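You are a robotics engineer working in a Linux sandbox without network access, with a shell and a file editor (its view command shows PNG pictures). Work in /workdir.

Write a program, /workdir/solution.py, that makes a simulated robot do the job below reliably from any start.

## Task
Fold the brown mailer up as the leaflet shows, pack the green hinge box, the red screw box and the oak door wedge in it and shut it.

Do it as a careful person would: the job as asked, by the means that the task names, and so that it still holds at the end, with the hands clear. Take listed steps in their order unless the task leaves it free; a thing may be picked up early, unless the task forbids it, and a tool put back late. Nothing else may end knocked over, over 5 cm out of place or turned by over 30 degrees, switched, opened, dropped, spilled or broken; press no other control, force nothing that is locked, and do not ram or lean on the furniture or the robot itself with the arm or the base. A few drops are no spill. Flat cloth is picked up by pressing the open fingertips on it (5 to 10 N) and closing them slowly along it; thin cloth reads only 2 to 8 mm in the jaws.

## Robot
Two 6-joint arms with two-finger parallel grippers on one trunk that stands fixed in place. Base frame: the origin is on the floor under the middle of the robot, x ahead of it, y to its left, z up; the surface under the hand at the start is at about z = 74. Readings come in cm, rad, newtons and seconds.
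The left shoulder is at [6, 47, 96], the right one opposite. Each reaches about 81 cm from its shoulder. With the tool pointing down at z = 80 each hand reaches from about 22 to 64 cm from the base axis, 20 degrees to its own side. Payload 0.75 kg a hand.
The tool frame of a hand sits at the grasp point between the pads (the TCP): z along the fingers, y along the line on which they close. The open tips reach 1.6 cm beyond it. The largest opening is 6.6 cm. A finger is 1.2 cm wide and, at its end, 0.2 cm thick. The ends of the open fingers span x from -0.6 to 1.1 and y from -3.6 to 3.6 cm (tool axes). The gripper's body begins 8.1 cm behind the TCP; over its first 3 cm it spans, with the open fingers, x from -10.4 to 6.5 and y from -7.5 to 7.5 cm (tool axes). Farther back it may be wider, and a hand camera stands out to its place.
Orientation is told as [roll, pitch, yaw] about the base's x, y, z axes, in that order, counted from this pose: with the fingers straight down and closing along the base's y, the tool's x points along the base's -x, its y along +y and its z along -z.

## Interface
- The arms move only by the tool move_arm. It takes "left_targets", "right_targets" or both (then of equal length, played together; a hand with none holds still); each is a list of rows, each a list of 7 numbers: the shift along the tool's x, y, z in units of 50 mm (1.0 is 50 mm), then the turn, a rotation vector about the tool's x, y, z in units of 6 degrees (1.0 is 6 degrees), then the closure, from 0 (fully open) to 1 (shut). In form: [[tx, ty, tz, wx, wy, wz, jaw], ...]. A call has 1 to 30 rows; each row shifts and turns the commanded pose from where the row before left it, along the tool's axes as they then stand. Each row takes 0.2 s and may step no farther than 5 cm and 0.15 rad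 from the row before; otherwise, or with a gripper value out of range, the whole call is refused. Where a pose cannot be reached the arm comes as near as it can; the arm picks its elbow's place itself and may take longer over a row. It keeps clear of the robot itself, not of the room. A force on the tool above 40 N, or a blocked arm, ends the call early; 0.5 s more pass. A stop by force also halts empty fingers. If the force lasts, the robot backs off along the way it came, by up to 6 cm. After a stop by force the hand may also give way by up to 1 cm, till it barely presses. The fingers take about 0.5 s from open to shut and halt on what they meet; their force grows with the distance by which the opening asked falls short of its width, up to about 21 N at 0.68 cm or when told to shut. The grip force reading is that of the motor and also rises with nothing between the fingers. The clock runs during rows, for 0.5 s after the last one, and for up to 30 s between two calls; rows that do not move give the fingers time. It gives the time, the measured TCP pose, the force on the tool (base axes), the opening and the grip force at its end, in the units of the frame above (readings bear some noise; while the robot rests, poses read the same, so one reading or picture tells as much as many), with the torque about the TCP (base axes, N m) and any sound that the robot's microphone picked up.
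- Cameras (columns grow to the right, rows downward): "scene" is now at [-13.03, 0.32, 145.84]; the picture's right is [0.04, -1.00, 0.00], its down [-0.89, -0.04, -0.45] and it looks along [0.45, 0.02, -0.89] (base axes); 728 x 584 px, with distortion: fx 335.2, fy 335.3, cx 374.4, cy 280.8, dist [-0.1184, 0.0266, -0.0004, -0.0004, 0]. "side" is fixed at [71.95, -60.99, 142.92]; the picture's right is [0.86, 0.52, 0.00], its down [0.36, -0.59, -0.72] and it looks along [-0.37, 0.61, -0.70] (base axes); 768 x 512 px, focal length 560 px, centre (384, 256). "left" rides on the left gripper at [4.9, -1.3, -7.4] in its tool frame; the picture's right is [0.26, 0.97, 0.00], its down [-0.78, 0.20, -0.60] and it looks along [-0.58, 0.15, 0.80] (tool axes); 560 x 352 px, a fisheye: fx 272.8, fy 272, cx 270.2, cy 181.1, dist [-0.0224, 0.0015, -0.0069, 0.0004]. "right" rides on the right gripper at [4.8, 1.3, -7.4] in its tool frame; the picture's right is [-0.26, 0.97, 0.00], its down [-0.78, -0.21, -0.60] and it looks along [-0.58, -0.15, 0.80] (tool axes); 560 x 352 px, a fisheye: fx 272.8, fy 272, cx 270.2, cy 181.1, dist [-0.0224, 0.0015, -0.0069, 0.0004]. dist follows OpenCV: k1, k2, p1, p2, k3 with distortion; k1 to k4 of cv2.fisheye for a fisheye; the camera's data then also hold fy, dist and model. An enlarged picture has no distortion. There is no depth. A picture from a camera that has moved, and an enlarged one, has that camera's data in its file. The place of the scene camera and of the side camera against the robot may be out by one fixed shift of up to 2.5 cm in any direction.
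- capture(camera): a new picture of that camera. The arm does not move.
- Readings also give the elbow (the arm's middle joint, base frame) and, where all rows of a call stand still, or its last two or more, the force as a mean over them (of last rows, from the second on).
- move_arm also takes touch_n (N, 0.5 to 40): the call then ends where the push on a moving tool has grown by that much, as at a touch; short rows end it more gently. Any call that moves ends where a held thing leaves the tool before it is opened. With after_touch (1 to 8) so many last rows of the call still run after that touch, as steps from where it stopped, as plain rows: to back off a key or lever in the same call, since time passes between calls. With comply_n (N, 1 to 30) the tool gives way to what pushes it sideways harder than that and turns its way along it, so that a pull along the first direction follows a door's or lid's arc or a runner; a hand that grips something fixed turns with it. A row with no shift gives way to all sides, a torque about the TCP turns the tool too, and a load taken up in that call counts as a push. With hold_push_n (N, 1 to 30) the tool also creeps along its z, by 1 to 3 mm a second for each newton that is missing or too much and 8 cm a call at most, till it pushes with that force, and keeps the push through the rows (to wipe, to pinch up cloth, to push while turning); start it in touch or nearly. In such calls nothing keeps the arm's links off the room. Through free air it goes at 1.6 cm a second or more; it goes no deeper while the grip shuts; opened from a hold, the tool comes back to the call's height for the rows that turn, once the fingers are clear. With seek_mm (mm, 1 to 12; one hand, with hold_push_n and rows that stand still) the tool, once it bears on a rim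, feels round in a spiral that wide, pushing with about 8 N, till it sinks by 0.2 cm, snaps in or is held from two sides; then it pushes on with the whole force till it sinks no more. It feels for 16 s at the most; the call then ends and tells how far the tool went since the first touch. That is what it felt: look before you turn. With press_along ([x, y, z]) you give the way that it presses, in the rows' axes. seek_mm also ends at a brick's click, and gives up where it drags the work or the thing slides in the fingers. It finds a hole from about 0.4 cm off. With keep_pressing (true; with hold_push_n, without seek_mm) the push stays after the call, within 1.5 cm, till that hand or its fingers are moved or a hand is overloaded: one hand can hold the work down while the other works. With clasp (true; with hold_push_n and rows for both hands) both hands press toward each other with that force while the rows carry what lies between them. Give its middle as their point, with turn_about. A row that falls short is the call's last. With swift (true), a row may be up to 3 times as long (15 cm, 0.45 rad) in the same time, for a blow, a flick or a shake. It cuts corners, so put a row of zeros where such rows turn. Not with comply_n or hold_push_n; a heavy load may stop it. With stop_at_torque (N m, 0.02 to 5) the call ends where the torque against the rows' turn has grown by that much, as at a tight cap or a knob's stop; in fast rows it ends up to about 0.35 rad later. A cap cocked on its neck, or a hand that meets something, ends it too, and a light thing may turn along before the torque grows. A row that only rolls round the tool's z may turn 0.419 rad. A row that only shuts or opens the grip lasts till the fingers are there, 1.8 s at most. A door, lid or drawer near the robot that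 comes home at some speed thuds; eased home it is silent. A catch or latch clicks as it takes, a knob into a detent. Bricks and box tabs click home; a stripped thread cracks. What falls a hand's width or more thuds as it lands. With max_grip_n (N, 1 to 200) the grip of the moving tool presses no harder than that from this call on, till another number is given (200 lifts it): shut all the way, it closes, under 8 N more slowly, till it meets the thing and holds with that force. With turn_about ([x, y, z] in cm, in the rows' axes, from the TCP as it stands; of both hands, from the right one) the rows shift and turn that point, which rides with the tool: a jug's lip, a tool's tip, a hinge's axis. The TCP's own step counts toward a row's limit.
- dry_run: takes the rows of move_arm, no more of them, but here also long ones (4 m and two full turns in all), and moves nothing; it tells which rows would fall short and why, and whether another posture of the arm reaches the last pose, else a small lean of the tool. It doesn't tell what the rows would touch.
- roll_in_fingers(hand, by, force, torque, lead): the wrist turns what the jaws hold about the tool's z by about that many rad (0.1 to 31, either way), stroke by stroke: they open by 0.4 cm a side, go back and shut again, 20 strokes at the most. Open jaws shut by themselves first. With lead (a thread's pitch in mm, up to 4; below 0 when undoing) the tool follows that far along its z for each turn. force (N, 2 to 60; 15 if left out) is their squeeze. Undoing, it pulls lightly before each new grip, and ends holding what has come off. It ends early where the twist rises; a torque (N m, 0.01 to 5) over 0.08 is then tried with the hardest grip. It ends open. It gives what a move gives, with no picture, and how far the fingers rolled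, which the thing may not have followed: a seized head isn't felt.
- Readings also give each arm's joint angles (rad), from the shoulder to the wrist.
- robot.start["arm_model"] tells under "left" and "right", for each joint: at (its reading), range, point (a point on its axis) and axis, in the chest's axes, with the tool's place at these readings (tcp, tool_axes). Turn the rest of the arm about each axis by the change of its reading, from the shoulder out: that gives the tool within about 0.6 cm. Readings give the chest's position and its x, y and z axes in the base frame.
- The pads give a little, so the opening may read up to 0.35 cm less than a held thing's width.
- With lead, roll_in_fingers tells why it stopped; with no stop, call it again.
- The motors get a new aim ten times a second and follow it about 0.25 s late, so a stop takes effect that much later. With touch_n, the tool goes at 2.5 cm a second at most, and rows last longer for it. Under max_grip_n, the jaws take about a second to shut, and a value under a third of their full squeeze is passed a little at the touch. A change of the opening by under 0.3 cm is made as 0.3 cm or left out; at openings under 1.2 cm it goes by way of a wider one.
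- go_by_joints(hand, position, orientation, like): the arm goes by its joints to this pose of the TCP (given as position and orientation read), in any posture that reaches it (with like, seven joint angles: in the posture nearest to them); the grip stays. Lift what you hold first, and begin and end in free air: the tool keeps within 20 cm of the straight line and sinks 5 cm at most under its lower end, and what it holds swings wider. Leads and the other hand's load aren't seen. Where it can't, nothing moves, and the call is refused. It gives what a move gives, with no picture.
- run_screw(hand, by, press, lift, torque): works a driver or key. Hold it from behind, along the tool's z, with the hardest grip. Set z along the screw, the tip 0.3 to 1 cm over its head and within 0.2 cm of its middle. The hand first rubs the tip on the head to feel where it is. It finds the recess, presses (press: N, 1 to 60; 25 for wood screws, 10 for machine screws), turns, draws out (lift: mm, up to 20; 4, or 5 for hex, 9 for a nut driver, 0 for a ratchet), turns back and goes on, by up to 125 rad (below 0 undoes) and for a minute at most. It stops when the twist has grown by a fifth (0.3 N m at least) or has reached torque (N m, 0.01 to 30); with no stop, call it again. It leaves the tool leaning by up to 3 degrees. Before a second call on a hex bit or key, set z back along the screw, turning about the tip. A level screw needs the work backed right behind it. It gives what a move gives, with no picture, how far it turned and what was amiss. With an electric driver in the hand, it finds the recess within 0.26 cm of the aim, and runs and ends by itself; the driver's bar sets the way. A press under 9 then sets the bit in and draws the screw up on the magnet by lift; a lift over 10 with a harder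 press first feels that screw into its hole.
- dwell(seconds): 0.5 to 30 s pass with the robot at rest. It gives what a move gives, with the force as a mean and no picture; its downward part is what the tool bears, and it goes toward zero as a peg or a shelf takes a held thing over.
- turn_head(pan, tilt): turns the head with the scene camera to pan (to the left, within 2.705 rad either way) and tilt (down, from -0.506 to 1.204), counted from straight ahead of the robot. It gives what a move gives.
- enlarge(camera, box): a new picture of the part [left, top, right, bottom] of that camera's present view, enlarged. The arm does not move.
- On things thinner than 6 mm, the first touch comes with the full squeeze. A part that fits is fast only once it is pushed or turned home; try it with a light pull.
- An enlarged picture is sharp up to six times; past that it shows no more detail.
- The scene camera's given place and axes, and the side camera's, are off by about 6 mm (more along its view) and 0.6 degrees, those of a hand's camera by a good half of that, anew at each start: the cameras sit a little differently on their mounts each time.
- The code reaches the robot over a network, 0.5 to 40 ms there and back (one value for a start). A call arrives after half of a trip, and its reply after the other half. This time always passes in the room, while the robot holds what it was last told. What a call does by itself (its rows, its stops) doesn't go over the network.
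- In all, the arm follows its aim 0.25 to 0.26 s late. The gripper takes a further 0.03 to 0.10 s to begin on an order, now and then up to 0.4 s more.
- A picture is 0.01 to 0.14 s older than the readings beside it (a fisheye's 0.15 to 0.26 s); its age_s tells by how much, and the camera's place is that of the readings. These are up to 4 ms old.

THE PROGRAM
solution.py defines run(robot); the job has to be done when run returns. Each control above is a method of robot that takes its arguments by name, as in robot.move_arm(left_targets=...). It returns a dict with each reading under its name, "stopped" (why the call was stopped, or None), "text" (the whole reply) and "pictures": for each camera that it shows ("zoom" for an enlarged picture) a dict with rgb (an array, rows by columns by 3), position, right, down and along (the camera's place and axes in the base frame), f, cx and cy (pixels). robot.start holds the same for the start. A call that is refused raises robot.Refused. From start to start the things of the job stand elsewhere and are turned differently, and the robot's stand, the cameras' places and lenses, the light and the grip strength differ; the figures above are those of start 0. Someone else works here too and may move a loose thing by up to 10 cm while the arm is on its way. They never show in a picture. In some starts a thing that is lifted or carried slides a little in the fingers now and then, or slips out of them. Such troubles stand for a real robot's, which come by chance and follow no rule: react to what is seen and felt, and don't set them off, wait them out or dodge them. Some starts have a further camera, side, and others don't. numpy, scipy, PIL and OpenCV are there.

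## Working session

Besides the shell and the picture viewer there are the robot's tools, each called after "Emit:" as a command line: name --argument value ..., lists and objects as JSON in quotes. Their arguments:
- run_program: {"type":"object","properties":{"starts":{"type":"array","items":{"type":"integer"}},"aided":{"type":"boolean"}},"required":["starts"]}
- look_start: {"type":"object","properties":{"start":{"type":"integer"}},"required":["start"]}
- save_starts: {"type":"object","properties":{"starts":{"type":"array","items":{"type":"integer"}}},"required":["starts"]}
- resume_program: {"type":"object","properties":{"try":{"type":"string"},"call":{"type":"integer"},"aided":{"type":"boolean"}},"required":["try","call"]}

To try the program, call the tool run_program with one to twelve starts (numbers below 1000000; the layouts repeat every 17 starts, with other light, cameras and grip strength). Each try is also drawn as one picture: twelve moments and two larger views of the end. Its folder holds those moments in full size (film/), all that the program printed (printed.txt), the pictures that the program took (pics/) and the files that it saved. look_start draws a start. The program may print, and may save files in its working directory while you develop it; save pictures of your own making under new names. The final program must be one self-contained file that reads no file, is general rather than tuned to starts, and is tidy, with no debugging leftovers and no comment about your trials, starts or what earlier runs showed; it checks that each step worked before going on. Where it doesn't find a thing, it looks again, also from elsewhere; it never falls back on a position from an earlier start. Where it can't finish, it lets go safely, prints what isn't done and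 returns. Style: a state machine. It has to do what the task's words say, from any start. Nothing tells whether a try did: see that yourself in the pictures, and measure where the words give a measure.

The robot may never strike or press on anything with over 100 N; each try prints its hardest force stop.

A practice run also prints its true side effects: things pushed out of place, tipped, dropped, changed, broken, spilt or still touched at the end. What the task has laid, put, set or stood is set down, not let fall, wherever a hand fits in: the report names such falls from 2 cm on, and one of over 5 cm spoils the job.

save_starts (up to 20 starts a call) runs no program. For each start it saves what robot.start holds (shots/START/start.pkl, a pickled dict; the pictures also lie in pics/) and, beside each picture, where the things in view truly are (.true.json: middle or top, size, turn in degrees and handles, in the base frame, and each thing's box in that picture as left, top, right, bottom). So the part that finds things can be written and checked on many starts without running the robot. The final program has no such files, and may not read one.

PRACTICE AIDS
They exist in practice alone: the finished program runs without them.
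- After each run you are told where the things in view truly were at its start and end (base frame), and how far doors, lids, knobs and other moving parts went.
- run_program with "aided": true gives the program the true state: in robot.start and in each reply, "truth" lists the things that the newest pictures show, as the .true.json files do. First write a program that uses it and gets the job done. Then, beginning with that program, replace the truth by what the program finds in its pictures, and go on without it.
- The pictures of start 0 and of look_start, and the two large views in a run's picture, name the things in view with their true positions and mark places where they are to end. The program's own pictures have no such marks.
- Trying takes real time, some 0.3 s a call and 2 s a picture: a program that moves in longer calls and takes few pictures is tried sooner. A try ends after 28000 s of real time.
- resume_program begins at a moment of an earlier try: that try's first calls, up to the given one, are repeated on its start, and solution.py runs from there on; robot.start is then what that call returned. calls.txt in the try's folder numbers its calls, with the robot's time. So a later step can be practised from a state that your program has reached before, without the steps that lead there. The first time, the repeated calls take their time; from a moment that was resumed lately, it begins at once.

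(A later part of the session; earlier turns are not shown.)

```bash
cd /workdir; cat src/p4_eyes.py src/p5_calibrate.py src/p6_table.py src/p7_sight.py
```

```text
# --------------------------------------------------------------------------
# Pictures
# --------------------------------------------------------------------------

class Camera:
    """A camera's place, its axes (as columns: right, down, along) and its lens."""

    def __init__(self, picture, place=None, axes=None):
        self.picture = picture
        self.place = np.array(picture["position"], float) if place is None else place
        self.axes = np.array([picture[key] for key in ("right", "down", "along")], float).T if axes is None else axes

    def moved(self, change):
        """The same camera, shifted (cm) and turned (a rotation vector in degrees)."""
        return Camera(self.picture, self.place + change[:3], rot(np.radians(change[3:6])) @ self.axes)

    def project(self, points):
        lens = self.picture
        x, y, z = ((np.reshape(points, (-1, 3)) - self.place) @ self.axes).T
        if lens.get("model") == "fisheye":
            radius = np.hypot(x, y) + 1e-9
            angle = np.minimum(np.arctan2(radius, z), 1.5)
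            scale = angle * np.polyval([*lens["dist"][::-1], 1], angle ** 2) / radius
            x, y = x * scale, y * scale
        else:
            k1, k2, p1, p2, k3 = lens.get("dist", np.zeros(5))
            x, y = x / np.maximum(z, 1), y / np.maximum(z, 1)
            square = np.minimum(x * x + y * y, 4)
            scale = np.polyval([k3, k2, k1, 1], square)
            x, y = (x * scale + 2 * p1 * x * y + p2 * (square + 2 * x * x),
                    y * scale + 2 * p2 * x * y + p1 * (square + 2 * y * y))
        return np.c_[lens["f"] * x + lens["cx"], lens.get("fy", lens["f"]) * y + lens["cy"]]


def sample(image, pixels):
    """Values of a picture at pixels between its own; zero outside it."""
    return map_coordinates(image, [pixels[..., 1], pixels[..., 0]], order=1, output=np.float32)


def touching(mask, seeds):
    """The connected parts of a mask that hold a seed."""
    labels = cv2.connectedComponents(mask.astype(np.uint8))[1]
    return np.isin(labels, labels[mask & seeds])


class Colours:
    """Which pixels of a picture show card, bare table, or the green or red of a box."""

    def __init__(self, rgb):
        smooth = cv2.GaussianBlur(rgb.astype(np.float32), (0, 0), 0.8)
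        logs = np.log(smooth + 6)
        light, warmth, redness = logs.mean(2), logs[..., 0] - logs[..., 2], logs[..., 0] - logs[..., 1]
        top = np.percentile(light, 95)
        plain = (light > top - 0.3) & (warmth < np.median(warmth[light >= top]) + 0.15)
        light, warmth, redness = light - top, warmth - np.median(warmth[plain]), redness - np.median(redness[plain])
        self.light, self.warmth, self.blue = light, warmth, smooth[..., 2]
        self.red = touching((redness > 0.12) & (redness > 0.72 * warmth) & (light > -2.2), redness > 0.42)
        self.green = touching((redness < -0.06) & (light > np.interp(redness, [-0.3, -0.06], [-2.2, -0.9])), redness < -0.22)
        self.card = (warmth > 0.19) & (redness > 0.03) & (light > -2.2) & ~self.red
        self.table = (warmth < 0.19) & (warmth > np.minimum(-0.25 - 0.25 * light, -0.05)) & (np.abs(redness) < 0.12) & (light > -0.85)


# --------------------------------------------------------------------------
# Matching the mailer's model to a picture
# --------------------------------------------------------------------------

def rim(outline, step, corners):
    """Points round an outline and its direction at each."""
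    points, directions = [], []
    for a, b in zip(outline, np.roll(outline, -1, 0)):
        length = np.linalg.norm(b - a)
        count = int(length / step) + corners
        parts = (np.arange(count) + (0 if corners else 0.5)) / max(count, 1)
        points += [a + (b - a) * part for part in parts]
        directions += [(b - a) / length] * count
    return np.array(points), np.array(directions)


class Marks:
    """Points fixed to the panels of the blank."""

    def __init__(self, points, panels):
        self.points, self.panels = points, panels

    def placed(self, mailer):
        turns, shifts = map(np.array, zip(*mailer.frames().values()))
        return np.einsum("nij,nj->ni", turns[self.panels], self.points) + shifts[self.panels]


def rim_marks(step, corners):
    rims = [rim(panel.outline, step, corners) for panel in PANELS.values()]
    panels = np.concatenate([np.full(len(points), k) for k, (points, _) in enumerate(rims)])
    return Marks(np.vstack([points for points, _ in rims]), panels), np.vstack([way for _, way in rims])


CORNERS, _ = rim_marks(3.0, True)
EDGE_POINTS, EDGE_WAYS = rim_marks(0.45, False)
FACES = vec(0, 0, -CARD / 2), vec(0, 0, CARD / 2)


def silhouette(camera, mailer, shape, shrink=1, layers=(0,)):
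    """The pixels that the mailer covers in a picture shrunk by a factor."""
    mask = np.zeros(shape, np.uint8)
    ends = np.flatnonzero(np.diff(CORNERS.panels)) + 1
    for layer in layers:
        pixels = camera.project(Marks(CORNERS.points + layer, CORNERS.panels).placed(mailer))
        for polygon in np.split(np.round(((pixels + 0.5) / shrink - 0.5) * 16).astype(np.int32), ends):
            cv2.fillPoly(mask, [polygon], 1, shift=4)
    return mask


def climb(score, x, steps, halvings=2):
    """Improve x one value at a time, with ever finer steps."""
    best, steps = score(x), np.diag(steps).astype(float)
    for _ in range(halvings + 1):
        for _ in range(12):
            before = best
            for step in (*steps, *-steps):
                tried = score(x + step)
                if tried > best:
                    best, x = tried, x + step
            if best == before:
                break
        steps /= 2
    return x


class Match:
    """Fits a model to the card in one picture.

    A model is a function from a vector of unknowns to a camera and a mailer.
    """

    def __init__(self, picture, clutter=None, shrink=3):
        colours = Colours(picture["rgb"])
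        card = colours.card if clutter is None else colours.card & ~clutter
        self.card, self.table, self.blue = card.astype(np.float32), colours.table.astype(np.float32), colours.blue
        self.shrink = shrink
        self.evidence = cv2.resize(self.card - self.table, None, fx=1 / shrink, fy=1 / shrink, interpolation=cv2.INTER_AREA)

    def overlap(self, camera, mailer):
        """Pixels of card less pixels of table where the mailer should be."""
        return float((self.evidence * silhouette(camera, mailer, self.evidence.shape, self.shrink)).sum())

    def contour(self, camera, mailer):
        """Marks on the border of the mailer's silhouette, their pixels and the outward direction there."""
        mask = silhouette(camera, mailer, self.card.shape, layers=(0, *FACES))
        mask = cv2.morphologyEx(mask, cv2.MORPH_CLOSE, np.ones((5, 5), np.uint8))
        points, panels = EDGE_POINTS.points, EDGE_POINTS.panels
        low, high, ahead = (camera.project(Marks(points + shift, panels).placed(mailer))
                            for shift in (*FACES, FACES[0] + 0.1 * EDGE_WAYS))
        normal = (ahead - low) @ [[0, 1], [-1, 0]]
        normal /= np.linalg.norm(normal, axis=1, keepdims=True) + 1e-9
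        normal = np.vstack([normal, -normal])
        low, high, points, panels = (np.concatenate([part, part]) for part in (low, high, points, panels))
        upper = (((high - low) * normal).sum(1) > 0)[:, None]
        pixels = np.where(upper, high, low)
        inside, near, far = (sample(mask, pixels + reach * normal) for reach in (-2, 2.5, 6))
        keep = (inside > 0.5) & (near < 0.5) & (far < 0.5)
        return Marks((points + np.where(upper, FACES[1], FACES[0]))[keep], panels[keep]), pixels[keep], normal[keep]

    def edges(self, pixels, normal, reach):
        """How far along each normal card gives way to table, and whether it does."""
        offsets = np.arange(-reach - 5, reach + 6)
        lines = pixels[:, None] + normal[:, None] * offsets[:, None]
        card, table, blue = (sample(image, lines) for image in (self.card, self.table, self.blue))
        count = 2 * reach + 1
        sides = sum(card[:, k:k + count] for k in range(4)) * sum(table[:, k:k + count] for k in range(7, 11)) / 16
        rise = blue[:, 2:] - blue[:, :-2]
        score = (sides > 0.45) * rise[:, 4:4 + count] / (1 + (offsets[5:-5] / reach) ** 2)
        rows, best = np.arange(len(score)), score.argmax(1)
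        before, peak, after = (rise[rows, best + k] for k in (3, 4, 5))
        fraction = np.clip(0.5 * (before - after) / np.minimum(before - 2 * peak + after, -1e-6), -1, 1)
        return best - reach + fraction, score[rows, best] > 5

    def refine(self, model, x, guess, spread, reaches=(12, 7, 4, 3)):
        """Bring the model's contour onto the edges; gives the unknowns and their covariance.

        They are taken to lie within about spread of guess.
        """
        for reach in reaches:
            marks, pixels, normal = self.contour(*model(x))
            distance, found = self.edges(pixels, normal, reach)
            marks, normal = Marks(marks.points[found], marks.panels[found]), normal[found]
            edge = pixels[found] + normal * distance[found, None]

            def misses(trial):
                camera, mailer = model(trial)
                miss = ((camera.project(marks.placed(mailer)) - edge) * normal).sum(1)
                return np.r_[miss / np.sqrt(1 + np.abs(miss) * 4 / reach), (trial - guess) / spread]

            result = least_squares(misses, x, x_scale=spread, max_nfev=8)
            x = result.x
        return x, np.linalg.inv(result.jac.T @ result.jac)

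    def agreement(self, camera, mailer):
        """How many marks of the contour lie on an edge, and how many lie in plain card or table."""
        _, pixels, normal = self.contour(camera, mailer)
        distance, found = self.edges(pixels, normal, 3)
        hit = found & (np.abs(distance) < 2.5)
        wrong = (sample(self.card, pixels + 4 * normal) > 0.5) | (sample(self.table, pixels - 4 * normal) > 0.5)
        return int(hit.sum()), int((wrong & ~hit).sum())
# --------------------------------------------------------------------------
# Calibration against the flat blank
# --------------------------------------------------------------------------

# Fingertips and aim, much as the hands stand later at their work.
CALIBRATION_VIEWS = [
    ((0, -15, 13.5), (60, 90, -45)), ((9, -4, 6.5), (270, 70, -135)), ((12.5, 2, 6.5), (210, 50, -135)),
    ((14, 8.5, 7.5), (150, 35, 135)), ((24.5, -1.5, 7.5), (240, 35, 90)), ((24, -7, 7.5), (210, 35, 90)),
    ((29, -6, 9), (180, 70, 0)), ((1.5, 2, 6.5), (150, 70, -135)), ((11, -10.5, 16), (120, 35, 135)),
    ((4, 10.5, 7.5), (90, 35, 135)), ((5, 11, 6.5), (90, 50, -135)), ((15.5, 0, 6.5), (30, 50, -135))]
# How far off an arm may be: joints (degrees), camera mount (cm, degrees) and base (cm).
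ARM_SPREAD = np.r_[[3] * 6, [0.25] * 3, [0.35] * 3, [0.15] * 3]

Shot = namedtuple("Shot", "arm q pose picture")


def place_camera(match, camera, mailer, turns, spread, reaches):
    """The camera moved so that it sees the mailer where the picture shows it, with the move and its covariance."""
    def model(change):
        return camera.moved(change), mailer

    def overlap(change):
        return match.overlap(*model(change))

    change = np.zeros(6)
    if len(turns):
        change = max((vec(0, 0, 0, *turn) for turn in itertools.product(turns, repeat=3)), key=overlap)
        change = climb(overlap, change, (0.6, 0.6, 0.6, 1.5, 1.5, 1.5))
    change, covariance = match.refine(model, change, np.zeros(6), spread, reaches)
    return camera.moved(change), change, covariance


def hand_camera(shot, errors):
    """Where a hand's camera truly is, given the arm's errors."""
    told, (p, R) = Camera(shot.picture), shot.pose
    place, axes = R.T @ (told.place - p), R.T @ told.axes
    p, R = shot.arm.chain(shot.q + np.radians(errors[:6]))[:2]
    return Camera(shot.picture, p + errors[12:] + R @ (place + errors[6:9]), R @ rot(np.radians(errors[9:12])) @ axes)


def fit_arms(shots, blank):
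    """Each arm's errors and the blank's true place, from pictures that the hands took of it."""
    def unpack(x):
        return dict(zip(HANDS, x[3:].reshape(2, -1))), Mailer(*(vec(blank.x, blank.y, blank.yaw) + x[:3]))

    spread = np.r_[2, 2, 1.5, ARM_SPREAD, ARM_SPREAD]
    x, matches = np.zeros(len(spread)), [Match(shot.picture, shrink=4) for shot in shots]
    for turns, doubt, reaches in ((range(-12, 13, 4), (4, 8), (16, 10, 6, 4, 3)), ((), (1, 1.5), (8, 5, 3))):
        (errors, seen), views = unpack(x), []
        for shot, match in zip(shots, matches):
            camera, _, covariance = place_camera(match, hand_camera(shot, errors[shot.arm.name]), seen, turns,
                                                 np.repeat(doubt, 3), reaches)
            hits, wrong = match.agreement(camera, seen)
            if hits > 40 and wrong < 0.3 * hits:
                weight = np.linalg.inv(2 * covariance + np.diag(np.repeat([0.04, 0.12], 3) ** 2))
                views.append((shot, camera, np.linalg.cholesky(weight).T))

        def misses(trial):
            errors, mailer = unpack(trial)
            back, out = seen.axes @ mailer.axes.T, [trial / spread]
            for shot, camera, weight in views:
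                model = hand_camera(shot, errors[shot.arm.name])
                out.append(weight @ np.r_[back @ (model.place - mailer.origin) + seen.origin - camera.place,
                                          np.degrees(unrot(back @ model.axes @ camera.axes.T))])
            return np.concatenate(out)

        x = least_squares(misses, x, x_scale=spread, loss="soft_l1", f_scale=2, max_nfev=12).x
    if min(sum(shot.arm.name == hand for shot, *_ in views) for hand in HANDS) < 6:
        raise Trouble("the hands' cameras did not see enough of the blank")
    return unpack(x)
# --------------------------------------------------------------------------
# What else is on the table
# --------------------------------------------------------------------------

# colour: the mask that shows it; size: length, width and the heights of its two ends; slot: its X in the box.
Item = namedtuple("Item", "name colour size slot")
ITEMS = (Item("green hinge box", "green", (8.2, 4.2, 1.8, 1.8), -4.6),
         Item("oak door wedge", "card", (8.6, 3.0, 1.9, 0.2), 5.1),
         Item("red screw box", "red", (5.8, 3.6, 1.8, 1.8), 0.55))


def item_corners(item, place):
    length, width, *heights = item.size
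    corners = [(end * length / 2, side * width / 2, z)
               for end, height in zip((-1, 1), heights) for side in (-1, 1) for z in (0, height)]
    return corners @ place.axes.T + place.origin


class TopView:
    """A picture redrawn as if all in it lay flat on the table; rows run along x and columns along y."""

    CORNER, SIZE, SCALE = vec(10, -66), (90, 132), 5

    def __init__(self, camera, mailer):
        self.camera, colours = camera, Colours(camera.picture["rgb"])
        self.x, self.y = np.indices(np.multiply(self.SIZE, self.SCALE)) / self.SCALE + self.CORNER[:, None, None]
        pixels = camera.project(np.stack([self.x, self.y, np.full_like(self.x, TABLE_Z)], -1)).reshape(*self.x.shape, 2)
        self.table, card, green, red = (sample(mask, pixels) > 0.4
                                        for mask in (colours.table, colours.card, colours.green, colours.red))
        self.mailer = self.grown(sum(self.cover(outline) for outline in mailer.outlines().values()), 0.8)
        card = cv2.morphologyEx((card & ~self.mailer).astype(np.uint8), cv2.MORPH_OPEN, np.ones((5, 5))) > 0
        self.masks = {"green": green, "red": red, "card": card}

    def grown(self, mask, distance):
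        return cv2.distanceTransform((mask == 0).astype(np.uint8), cv2.DIST_L2, 3) <= distance * self.SCALE

    def cover(self, points):
        """The part of the view that a convex thing hides."""
        eye = self.camera.place
        flat = eye[:2] + (points - eye)[:, :2] * ((eye[2] - TABLE_Z) / np.maximum(eye[2] - points[:, 2:], 0.5))
        hull = cv2.convexHull(np.round((flat - self.CORNER)[:, ::-1] * self.SCALE * 16).astype(np.int32))
        return cv2.fillConvexPoly(np.zeros(self.x.shape, np.uint8), hull, 1, shift=4) > 0

    def blobs(self, mask):
        """Connected parts of a mask, the largest first."""
        count, labels, stats, _ = cv2.connectedComponentsWithStats(mask.astype(np.uint8))
        return [labels == k for k in sorted(range(1, count), key=lambda k: -stats[k, cv2.CC_STAT_AREA])[:12]]

    def near_edge(self):
        """The x from which on the table is seen."""
        bare = (self.table | self.mailer).sum(1) < 55 * self.SCALE
        return self.x[bare & (self.x[:, 0] < 35), 0].max(initial=self.CORNER[0])

    def leaflet_foot(self):
        """The x at which the leaflet stands, from the brown drawings low on it."""
        drawings = self.masks["card"] & (self.x > 52) & (np.abs(self.y) < 40)
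        return min((self.x[blob].min() for blob in self.blobs(drawings) if blob.sum() > 48 * self.SCALE ** 2),
                   default=80) - 2.5

    def find(self, item, region):
        """Where an item lies within a region of the view, or None. Parts of it may be hidden."""
        mask = self.masks[item.colour] & region
        area = item.size[0] * item.size[1] * self.SCALE ** 2
        best, best_score = None, 0.25 * area
        for blob in self.blobs(self.grown(mask, 0.8))[:5]:
            hull = cv2.convexHull(cv2.findNonZero((blob & mask).astype(np.uint8)))
            solid = cv2.fillConvexPoly(np.zeros(mask.shape, np.uint8), hull, 1) > 0
            if not 0.25 * area < solid.sum() < 3.5 * area:
                continue
            evidence = np.where(solid, 1, -self.table.astype(np.int8))

            def score(x):
                covered = evidence[self.cover(item_corners(item, Place(*x)))]
                return covered.sum() - 0.1 * len(covered) - np.sum(solid) + np.sum(covered > 0)

            starts = sorted((vec(self.x[solid].mean(), self.y[solid].mean(), yaw) for yaw in range(0, 360, 20)), key=score)
            x = max((climb(score, start, (0.8, 0.8, 8), 3) for start in starts[-3:]), key=score)
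            if score(x) > best_score:
                best, best_score = Place(*x), score(x)
        return best
class Sight:
    """The calibrated cameras and what they find."""

    def __init__(self, body):
        self.body = body
        self.head_error = np.zeros(6)
        self.arm_errors = None
        self.whole = None

    def scene(self, mailer=None):
        """The head camera with a new picture: of the whole table, or enlarged round the mailer."""
        if mailer is None:
            self.whole = Camera(self.body.picture("scene")).moved(self.head_error)
            return self.whole
        pixels = self.whole.project(np.vstack(list(mailer.outlines().values())))
        box = np.clip([pixels.min(0) - 16, pixels.max(0) + 16], 0, self.whole.picture["rgb"].shape[1::-1])
        return Camera(self.body.picture("scene", box.ravel())).moved(self.head_error)

    def shot(self, hand):
        picture, arm = self.body.picture(hand), self.body.arms[hand]
        return Shot(arm, arm.q_read, arm.pose_read, picture)

    def hand(self, hand):
        return hand_camera(self.shot(hand), self.arm_errors[hand])

    def find_blank(self):
        """The flat blank wherever it lies, or None."""
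        camera = self.scene()
        match = Match(camera.picture, shrink=2)

        def overlap(x):
            return match.overlap(camera, Mailer(*x))

        grid = sorted(itertools.product(range(22, 60, 5), range(-30, 31, 5), range(-180, 180, 20)), key=overlap)
        x = max((climb(overlap, vec(*x), (2.5, 2.5, 10), 3) for x in grid[-6:]), key=overlap)
        close = self.scene(Mailer(*x))
        match = Match(close.picture)
        x, _ = match.refine(lambda x: (close, Mailer(*x)), x, x, vec(2, 2, 3), (16, 10, 6))
        hits, wrong = match.agreement(close, Mailer(*x))
        return Mailer(*x) if hits > 60 and wrong < hits else None

    def calibrate(self, shots, blank):
        """Learn the errors of arms and cameras from pictures of the blank; gives its true place."""
        self.arm_errors, blank = fit_arms(shots, blank)
        for hand, arm in self.body.arms.items():
            arm.recalibrate(np.radians(self.arm_errors[hand][:6]), self.arm_errors[hand][12:])
        camera = self.scene(blank)
        _, self.head_error, _ = place_camera(Match(camera.picture), camera, blank, [0], np.repeat([1.5, 0.6], 3),
                                             (16, 10, 6, 4, 3))
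        self.scene()
        return blank
```

```bash
cd /workdir; cat harness.py devjob.py dry.py feas.py t6.py
```

```text
"""Development harness: loads src/p*.py into one namespace, counts calls, checkpoints, dry runs."""
import glob,pickle,sys,types,os,copy
import numpy as np
S=types.ModuleType('S'); sys.modules['S']=S
for f in sorted(glob.glob('/workdir/src/p*.py')): exec(compile(open(f).read(),f,'exec'),S.__dict__)
globals().update({k:v for k,v in S.__dict__.items() if not k.startswith('__')})
np.set_printoptions(precision=2,suppress=True,linewidth=200)
OFF6={'left':np.radians([1.52,1.15,-1.28,-4.35,0.06,1.9]),'right':np.radians([0.51,-1.16,1.42,0.95,-3.31,1.96])}
SH={'left ':'l','right ':'r','outer wall':'O','inner wall':'I','wall top':'T','front ear':'FE','back ear':'BE','lid wing':'W','front wall':'F','back wall':'B','tuck flap':'TK'}
def short(n):
    for a,c in SH.items(): n=n.replace(a,c)
    return n
class Spy:
    """Wraps the robot: counts calls, keeps the truth."""
    def __init__(s,robot,n=0):
        s.r=robot; s.start=robot.start; s.n=n; s.truth={}; s.Refused=getattr(robot,'Refused',Exception); s.log=[]; s.upd(robot.start)
    def upd(s,r):
        s.last=r
        if 't' in r: s.t=r['t']
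        for t in r.get('truth') or []: s.truth[t['name'].replace('brown mailer ','')]=t
        s.seen={t['name'].replace('brown mailer ','') for t in r.get('truth') or []}
    def __getattr__(s,k):
        f=getattr(s.r,k)
        def g(**kw):
            r=f(**kw); s.n+=1; s.upd(r)
            for key in r:
                if 'sound' in key or 'hear' in key or 'reach' in key: print('   *',s.n,key,r[key])
            if 0 and any(w in r.get('text','').lower() for w in ('click','sound','thud','heard')): print('   * TEXT',[l for l in r['text'].split('\n') if any(w in l.lower() for w in ('click','sound','thud','heard'))])
            if r.get('stopped'): print('   *',s.n,r['stopped'][:90])
            return r
        return g
    def mailer(s):
        m=s.truth['brown mailer']; b=s.truth.get('back wall')
        yaw=m['yaw']
        ax=[t['axis'] for k,t in s.truth.items() if k in s.seen and k in('back wall','lid','tuck flap')]
        if ax: yaw=np.degrees(np.arctan2(ax[0][1],ax[0][0]))
        return Mailer(m['centre'][0],m['centre'][1],yaw,{k:t['now'] for k,t in s.truth.items() if 'now' in t})
    def ang(s):
        a=' '.join(f"{short(k)}{'=' if k in s.seen else '~'}{t['now']:.0f}" for k,t in sorted(s.truth.items(),key=lambda x:short(x[0])) if 'now' in t and abs(t['now'])>1.5 and not (abs(t['now']-90)<1.5 and short(k)[0] in 'lr' and short(k)[1:]!='W' and 'lid'!=k))
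        m=s.truth.get('brown mailer')
        return a+(f" |{m['centre']} {m['yaw']:.0f} t{m['tilt']}" if m else '')
# ---- clearance model
def boxpts(x,y,z,n=3):
    return np.array([(a,b,c) for a in np.linspace(*x,n) for b in np.linspace(*y,n if y[1]-y[0]<8 else 9) for c in np.linspace(*z,n)])
def grip_pts(hand,gap):
    out={}; f=[]
    zs=np.linspace(1.6,-7,13)
    for z in zs:
        xl=np.interp(-z,[-1.6,5.2,7],[-0.5,-2.7,-2]); xh=np.interp(-z,[-1.6,3.5,5,7],[0.5,1.55,2.75,1.8])
        yo=np.interp(-z,[-1.6,3.4,5.5],[0.15,2.3,2.55]); yi=np.interp(-z,[-1.6,6.5],[0,0.65])
        f+=[(x,s*(y+gap/2),z) for x in (xl,xh) for y in (yi,yo) for s in (1,-1)]
    f=np.array(f); out['tip']=f[f[:,2]>0]; out['finger']=f[f[:,2]<=0]
    out['rail']=boxpts((-1.8,1.8),(-7.5,7.5),(-9.8,-7))
    s=SIGN[hand]; out['cube']=boxpts((3.8,6.1),(1.3*s-1.2,1.3*s+1.2),(-8.7,-6.7))
    out['d405']=np.vstack([boxpts((-10.4,-6),(-2.1,2.1),(-13.7,-9.2)),boxpts((-6,-2),(-1.5,1.5),(-13,-10.5))])
    out['motor']=np.vstack([boxpts((-2.2,2.2),(-3,3),(-15,-9.8)),boxpts((-2.5,2.5),(-2.8,2.8),(-22,-15))])
    return out
def arm_pts(arm,q,gap):
    p,R,Jm,P=arm.chain(q); out={k:v@R.T+p for k,v in grip_pts(arm.name,gap).items()}
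    ring=boxpts((-2.2,2.2),(-2.2,2.2),(-2.2,2.2),2)
    out['forearm']=np.vstack([ring+P[2]+(P[4]-P[2])*t for t in np.linspace(0,1,10)])
    return out
def poly_dist(P,turn,shift,outline):
    L=(P-shift)@turn; c=outline[:,:2].astype(np.float32)
    a=c[None]; b=np.roll(c,-1,0)[None]; x=L[:,None,:2]; d=b-a
    t=np.clip(((x-a)*d).sum(2)/(d*d).sum(2),0,1); e=np.linalg.norm(x-a-t[...,None]*d,axis=2).min(1)
    cr=((a[...,1]>x[...,1])!=(b[...,1]>x[...,1]))&(x[...,0]<d[...,0]*(x[...,1]-a[...,1])/(d[...,1]+1e-12)+a[...,0])
    e[cr.sum(1)%2==1]=0
    return np.hypot(e,L[:,2]-0.15)-0.15
def clear(arms,qs,gaps,M=None,foot=62,ignore=()):
    from scipy.spatial import cKDTree
    res={}; pts={h:arm_pts(arms[h],qs[h],gaps[h]) for h in qs}
    for h in pts:
        for k,P in pts[h].items():
            n=h[0]+'.'+k
            if k not in('tip','finger'): res[n,'table']=P[:,2].min()-74
            dx,dz=P[:,0]-17.5,P[:,2]-83
            res[n,'deck']=np.where((dx>0)&(dz>0),np.hypot(dx,dz),np.maximum(dx,dz)).min()
            res[n,'leaflet']=np.maximum((foot-P[:,0])*cos(30)+(P[:,2]-74)*sin(30),P[:,1]-14).min()
            if M is not None:
                for name,(t,s) in M.frames().items():
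                    if k in('tip',) or any(i in name for i in ignore): continue
                    if abs(t[2,2])>0.999 and abs(s[2]-74)<0.05: continue
                    res[n,short(name)]=poly_dist(P,t,s,PANELS[name].outline).min()
    if len(pts)==2:
        T=cKDTree(np.vstack(list(pts['right'].values())))
        for k,P in pts['left'].items(): res['l.'+k,'right arm']=T.query(P)[0].min()-0.5
    return res
def report(res,lim=1.2):
    return ' '.join(f'{a}/{b}={v:.1f}' for (a,b),v in sorted(res.items(),key=lambda x:x[1]) if v<lim)
def start_of(n): return pickle.load(open(f'/workdir/shots/{n}/start.pkl','rb'))
def arms_of(n=6): s=start_of(n); return {h:Arm(h,s) for h in HANDS}
def probe(M,ways,lim=1.2,foot=62,ignore=(),arms=arms_of(),tag=''):
    qs={h:arms[h].posture(w) for h,w in ways.items()}
    if any(q is None for q in qs.values()): print(tag,'NO POSTURE',qs); return
    print(tag,*[f'{h[0]}{q}' for h,q in qs.items()],report(clear(arms,qs,{h:w.gap for h,w in ways.items()},M,foot,ignore),lim))
def _mailer(s):
    m=s.truth['brown mailer']; yaw=m['yaw']
    ys=[np.degrees(np.arctan2(t['axis'][1],t['axis'][0])) for k,t in s.truth.items() if k in s.seen and k in('back wall','lid','tuck flap')]
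    pv={k:np.array(t['pivot']) for k,t in s.truth.items() if k in s.seen and k.endswith('outer wall')}
    if len(pv)==2: d=pv['right outer wall']-pv['left outer wall']; ys.append(np.degrees(np.arctan2(d[1],d[0])))
    yaw+=np.clip(np.mean([wrap(y-yaw) for y in ys]+[0]),-0.5,0.5)
    return Mailer(m['centre'][0],m['centre'][1],yaw,{k:t['now'] for k,t in s.truth.items() if 'now' in t})
Spy.mailer=_mailer
"""Runs Job in practice: logs, checkpoints, records pictures; optionally the truth stands in for the mailer's perception."""
from harness import *
import time,cv2,traceback
def pack_pic(p): p=dict(p); p['rgb']=cv2.imencode('.png',p['rgb'])[1]; return p
def label(state): return ' '.join(getattr(a,'__name__',getattr(a,'name',a if isinstance(a,str) else '')) for a in state)
class Dev:
    def __init__(s,robot,use_truth=True,ck=None,until=None,tweak=None,verbose=False):
        s.use_truth=use_truth; s.until=until; s.k=0; s.map=None; s.spy=spy=Spy(robot); s.nrec=0; s.verbose=verbose; s.aided='truth' in robot.start
        s.job=job=Job(spy)
        if ck:
            d=pickle.load(open(f'/workdir/runs/{ck[0]}/ck_{ck[1]:02d}.pkl','rb'))
            assert abs(robot.start['t']-d['t'])<0.3,(robot.start['t'],d['t'],d['n'])
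            spy.n=d['n']; spy.truth={**d['truth'],**spy.truth}; s.map=d['map']; s.k=ck[1]; s.job=job=d['job']; job.body.robot=spy
        if tweak: tweak(job)
    def true(s):
        m=s.spy.mailer()
        if s.map is None: return m
        a,b=s.map; t=b.yaw-a.yaw; o=b.origin+about_z(t)@(m.origin-a.origin); return Mailer(o[0],o[1],m.yaw+t,m.folds)
    def record(s,kind,cams,guess,got=None):
        T=s.true() if s.aided else None; s.nrec+=1; a=s.job.arms
        pickle.dump(dict(kind=kind,state=s.state,cams={k:(pack_pic(c.picture),c.place,c.axes) for k,c in cams.items()},guess=guess,true=T,got=got,seen=s.spy.seen,tilt=s.spy.truth.get('brown mailer',{}).get('tilt'),arms={h:(a[h].q_read+a[h].offset,a[h].width) for h in HANDS},items={i.name:s.spy.truth.get(i.name) for i in ITEMS},foot=s.job.room.leaflet_x),open(f'obs_{s.k:02d}_{s.nrec:03d}.pkl','wb'))
    def patch(s):
        def track(sight,m):
            s.record('track',{'scene':sight.scene(m)},m); return m.moved_to(s.true())
        def inspect(sight,m):
            cams={h:sight.hand(h) for h in HANDS}; seen=set(s.spy.seen); cams['scene']=sight.scene(m); s.record('inspect',cams,m); return s.true()
        if s.use_truth: Sight.track,Sight.inspect=track,inspect
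        cal=Sight.calibrate
        def calibrate(sight,shots,blank):
            M=cal(sight,shots,blank)
            if s.aided: s.map=s.spy.mailer(),M; print('  cal',vec(M.x-s.map[0].x,M.y-s.map[0].y,wrap(M.yaw-s.map[0].yaw)),*[e[:6].round(1) for e in sight.arm_errors.values()])
            s.state='calibrate'; s.record('whole',{'scene':sight.whole},M); return M
        Sight.calibrate=calibrate
        find=TopView.find
        def found(view,item,region):
            p=find(view,item,region); t=s.spy.truth.get(item.name)
            if t and s.map and view.camera.picture.get('model')=='fisheye':
                a,b=s.map; o=b.origin+about_z(b.yaw-a.yaw)@(np.array(t['centre'])-a.origin)
                print('  item',item.name,p and vec(p.x-o[0],p.y-o[1],wrap(p.yaw-t['yaw']-b.yaw+a.yaw,180))); s.record('item',{'hand':view.camera},s.job.mailer,p)
            return p
        TopView.find=found
        move=Bench.move
        def logged(b,spots,*a,**k):
            try: move(b,spots,*a,**k)
            finally:
                if s.aided:
                    T=s.true(); x=' '.join(f"{h[0]}{T.spot(b.arms[h],p[-1].finger,True).tip}<{p[-1].tip} F{(b.arms[h].force@T.axes*[SIGN[h],1,1]).round(0)} w{b.arms[h].width:.2f}" for h,p in spots.items())
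                    print('   ',s.spy.n,x,s.spy.ang(),file=s.log,flush=True)
        Bench.move=logged
    def run(s):
        s.log=open('moves.txt','w'); s.patch(); step=Job.step; job=s.job
        def logged(job,*state):
            s.state=label(state); robot=job.body.robot; job.body.robot=None; name=state[0].__name__,*state[1:]; job.tries[name]-=1
            pickle.dump(dict(n=s.spy.n,t=s.spy.t,truth=s.spy.truth,map=s.map,job=job),open(f'ck_{s.k:02d}.pkl','wb')); job.body.robot=robot; job.tries[name]+=1
            if s.until and s.until(s.state,s.k): raise StopIteration
            n=s.spy.n; print(f'[{s.k}] {s.state} @{n}',file=s.log,flush=True)
            try: step(job,*state)
            finally: print(f'[{s.k}] @{n} {s.state} t{s.spy.t:.0f}:',s.spy.ang() if s.aided else '',flush=True)
            s.k+=1
        Job.step=logged
        try: job.run()
        except StopIteration: pass
        except Exception: traceback.print_exc(file=sys.stdout)
        open('out.txt','w').write('done')
"""Kinematic dry run of the states: python3 dry.py [dx dy dyaw] """
from harness import *
import time,traceback
from t6 import truth
class R: pass
def make(n=6,dev=(0,0,0),foot=62):
    r=R(); r.start=start_of(n); job=Job(r); job.worst={}; job.rows=0; job.Q={h:[] for h in HANDS}
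    def play(b,paths,**kw):
        N=max(map(len,paths.values())); job.rows+=N+2.5
        for k in sorted(set(range(0,N,2))|{N-1}):
            qs={h:paths[h][min(k,len(paths[h])-1)][0] if h in paths else b.arms[h].q for h in HANDS}
            gs={h:paths[h][min(k,len(paths[h])-1)][1] if h in paths else b.arms[h].gap for h in HANDS}
            for h in paths: job.Q[h].append(qs[h])
            for key,v in clear(b.arms,qs,gs,None,foot).items(): job.worst[key]=min(job.worst.get(key,9),v)
        for h,p in paths.items(): a=b.arms[h]; a.q,a.gap,a.push=p[-1]; a.q_read=a.q; a.width=max(a.gap,job.w)
    job.w=0.2; Body.play=play
    def dwell(b,s): job.rows+=5*s
    Body.dwell=dwell; Sight.track=Sight.inspect=lambda s,m:m
    def land(b,spots,frame=None): b.move({h:[s] for h,s in spots.items()},frame=frame); return spots
    Bench.land=land; job.sight.arm_errors={}
    T=truth(n); m=T['brown mailer']; job.room.mailer=Mailer(*m['centre'][:2],m['yaw']); job.room.leaflet_x=foot
    job.first_place=Place(np.clip(foot-30.5,31.5,37)+dev[0],dev[1],-90+dev[2]); job.work_place=Place(39.5+dev[0],dev[1],-90+dev[2]); S.SQUARE=-90+dev[2]
    job.items={i:Place(*T[i.name]['centre'][:2],T[i.name]['yaw']) for i in ITEMS}
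    Job.find_items=lambda j:j.stand_aside(); Sight.hand=lambda s,h:None
    class TV:
        def __init__(s,*a): s.x=s.y=0
        def find(s,item,region): job.w=item.size[1]; return job.items[item]
    S.TopView=TV
    job.stand_aside(); return job
def go(job,quiet=False):
    while st:=job.next_state():
        name=st[0].__name__,*st[1:]; job.tries[name]+=1; job.worst={}; job.rows=0; job.Q={h:[] for h in HANDS}; t=time.time(); job.w=0.2; msg=''
        if job.tries[name]>3: break
        try: st[0](*st[1:]); job.inspect()
        except Trouble as e: msg='TROUBLE '+str(e)+' '+str([f.lineno for f in traceback.extract_tb(e.__traceback__) if 'p9' in f.filename])
        if name[0]=='set_aside': job.items[st[1]]=Place(*job.arms[LEFT if job.items[st[1]].y>0 else RIGHT].pose()[0][:1],43*np.sign(job.items[st[1]].y),0)
        Q=np.array(job.Q[LEFT]+job.Q[RIGHT]); rp=report(job.worst,0.6)
        if len(Q) and (msg or rp or not quiet): print(' '.join(getattr(a,'name',a if isinstance(a,str) else '') for a in name),'%.0fs cpu%.1f'%(job.rows/5,time.time()-t),'q4min %.2f'%Q[:,4].min(),rp,msg)
        if msg: print(msg); break
if __name__=='__main__':
    a=list(map(float,sys.argv[1:])); go(make(int(a[0]) if a else 6,a[1:4] or (0,0,0)),len(a)>1)
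"""Where on the table each state works: python3 feas.py state..."""
from dry import *
job=make(); states=[]
while st:=job.next_state():
    name=st[0].__name__,*st[1:]; job.tries[name]+=1; job.w=0.2; states.append((st,job.mailer)); st[0](*st[1:])
    if name[0]=='set_aside': job.items[st[1]]=Place(34 if st[1].colour=='red' else 46,43*np.sign(job.items[st[1]].y),0)
for st,M in states:
    if st[0].__name__ not in sys.argv[1:]: continue
    print(st[0].__name__,*[getattr(a,'name',a) for a in st[1:]],'nominal %.1f'%M.x)
    for dy,dyaw in ((0,0),(0,-7),(0,7),(2.5,0),(-2.5,0)):
        out=''
        for x in np.arange(-4,4.1,2)+round(M.x):
            job.room.mailer=Mailer(x,M.y+dy,-90+dyaw,M.folds); job.w=0.2
            for h in HANDS: a=job.arms[h]; a.q=a.posture(Place(np.clip(x,33,44),0,-90).way(WATCH,h)); a.gap=6.59; a.push=NO_PUSH
            job.worst={}; job.Q={h:[] for h in HANDS}
            try: st[0](*st[1:]); job.inspect(); k,v=min(job.worst.items(),key=lambda kv:kv[1]); Q=np.array(job.Q[LEFT]+job.Q[RIGHT]); m=min((1.22-Q[:,1].max(),'q1'),(Q[:,4].min()-0.15,'q4'),(3.05-abs(Q[:,3]).max(),'q3'),(3.05-abs(Q[:,5]).max(),'q5'),(3.11-Q[:,2].max(),'q2')); r=(f'{k[0]}/{k[1][:4]}={v:.1f}' if v<0.3 else 'ok')+(f' {m[1]}:{m[0]:.2f}' if m[0]<0.1 else '')
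            except Trouble as e: r='X '+str(e)[4:22]
            out+=f'{x:.0f}:{r:24s}'
        print(f'   {dy:4} {dyaw:3}',out,flush=True)
from harness import *

import json,cv2
def truth(n):
    seen={}
    for f in sorted(glob.glob(f'/workdir/shots/{n}/pics/*.true.json')):
        d=json.load(open(f))
        for t in (d if isinstance(d,list) else d.get('things',d)): seen[t['name']]=t
    return seen
if __name__=='__main__':
  for n in range(17):
    s=start_of(n); T=truth(n); out=f'{n:2d} '
    for cam in ('scene','left','right'):
        c=s['pictures'][cam]; im=cv2.GaussianBlur(c['rgb'].astype(np.float32),(0,0),0.8)+3
        br=im.mean(2); top=br>np.percentile(br,88); white=np.median(im[top],0)
        L=np.log(im/white); w=L[...,0]-L[...,2]; g=L[...,0]-L[...,1]
        card=(w>0.22)&(g<0.45)&(g>0)&(L.mean(2)>-1.2)
        out+=f'| {white.astype(int)} card w{np.percentile(w[card],[10,50,90]) if card.any() else 0} g{np.median(g[card]):.2f} l{np.median(L.mean(2)[card]):.2f}'
    print(out)
```

```bash
cd /workdir; cat solution.py
```

```text
import sys; sys.path.insert(0,'/workdir')
from devjob import *
def run(robot): Dev(robot).run()
```

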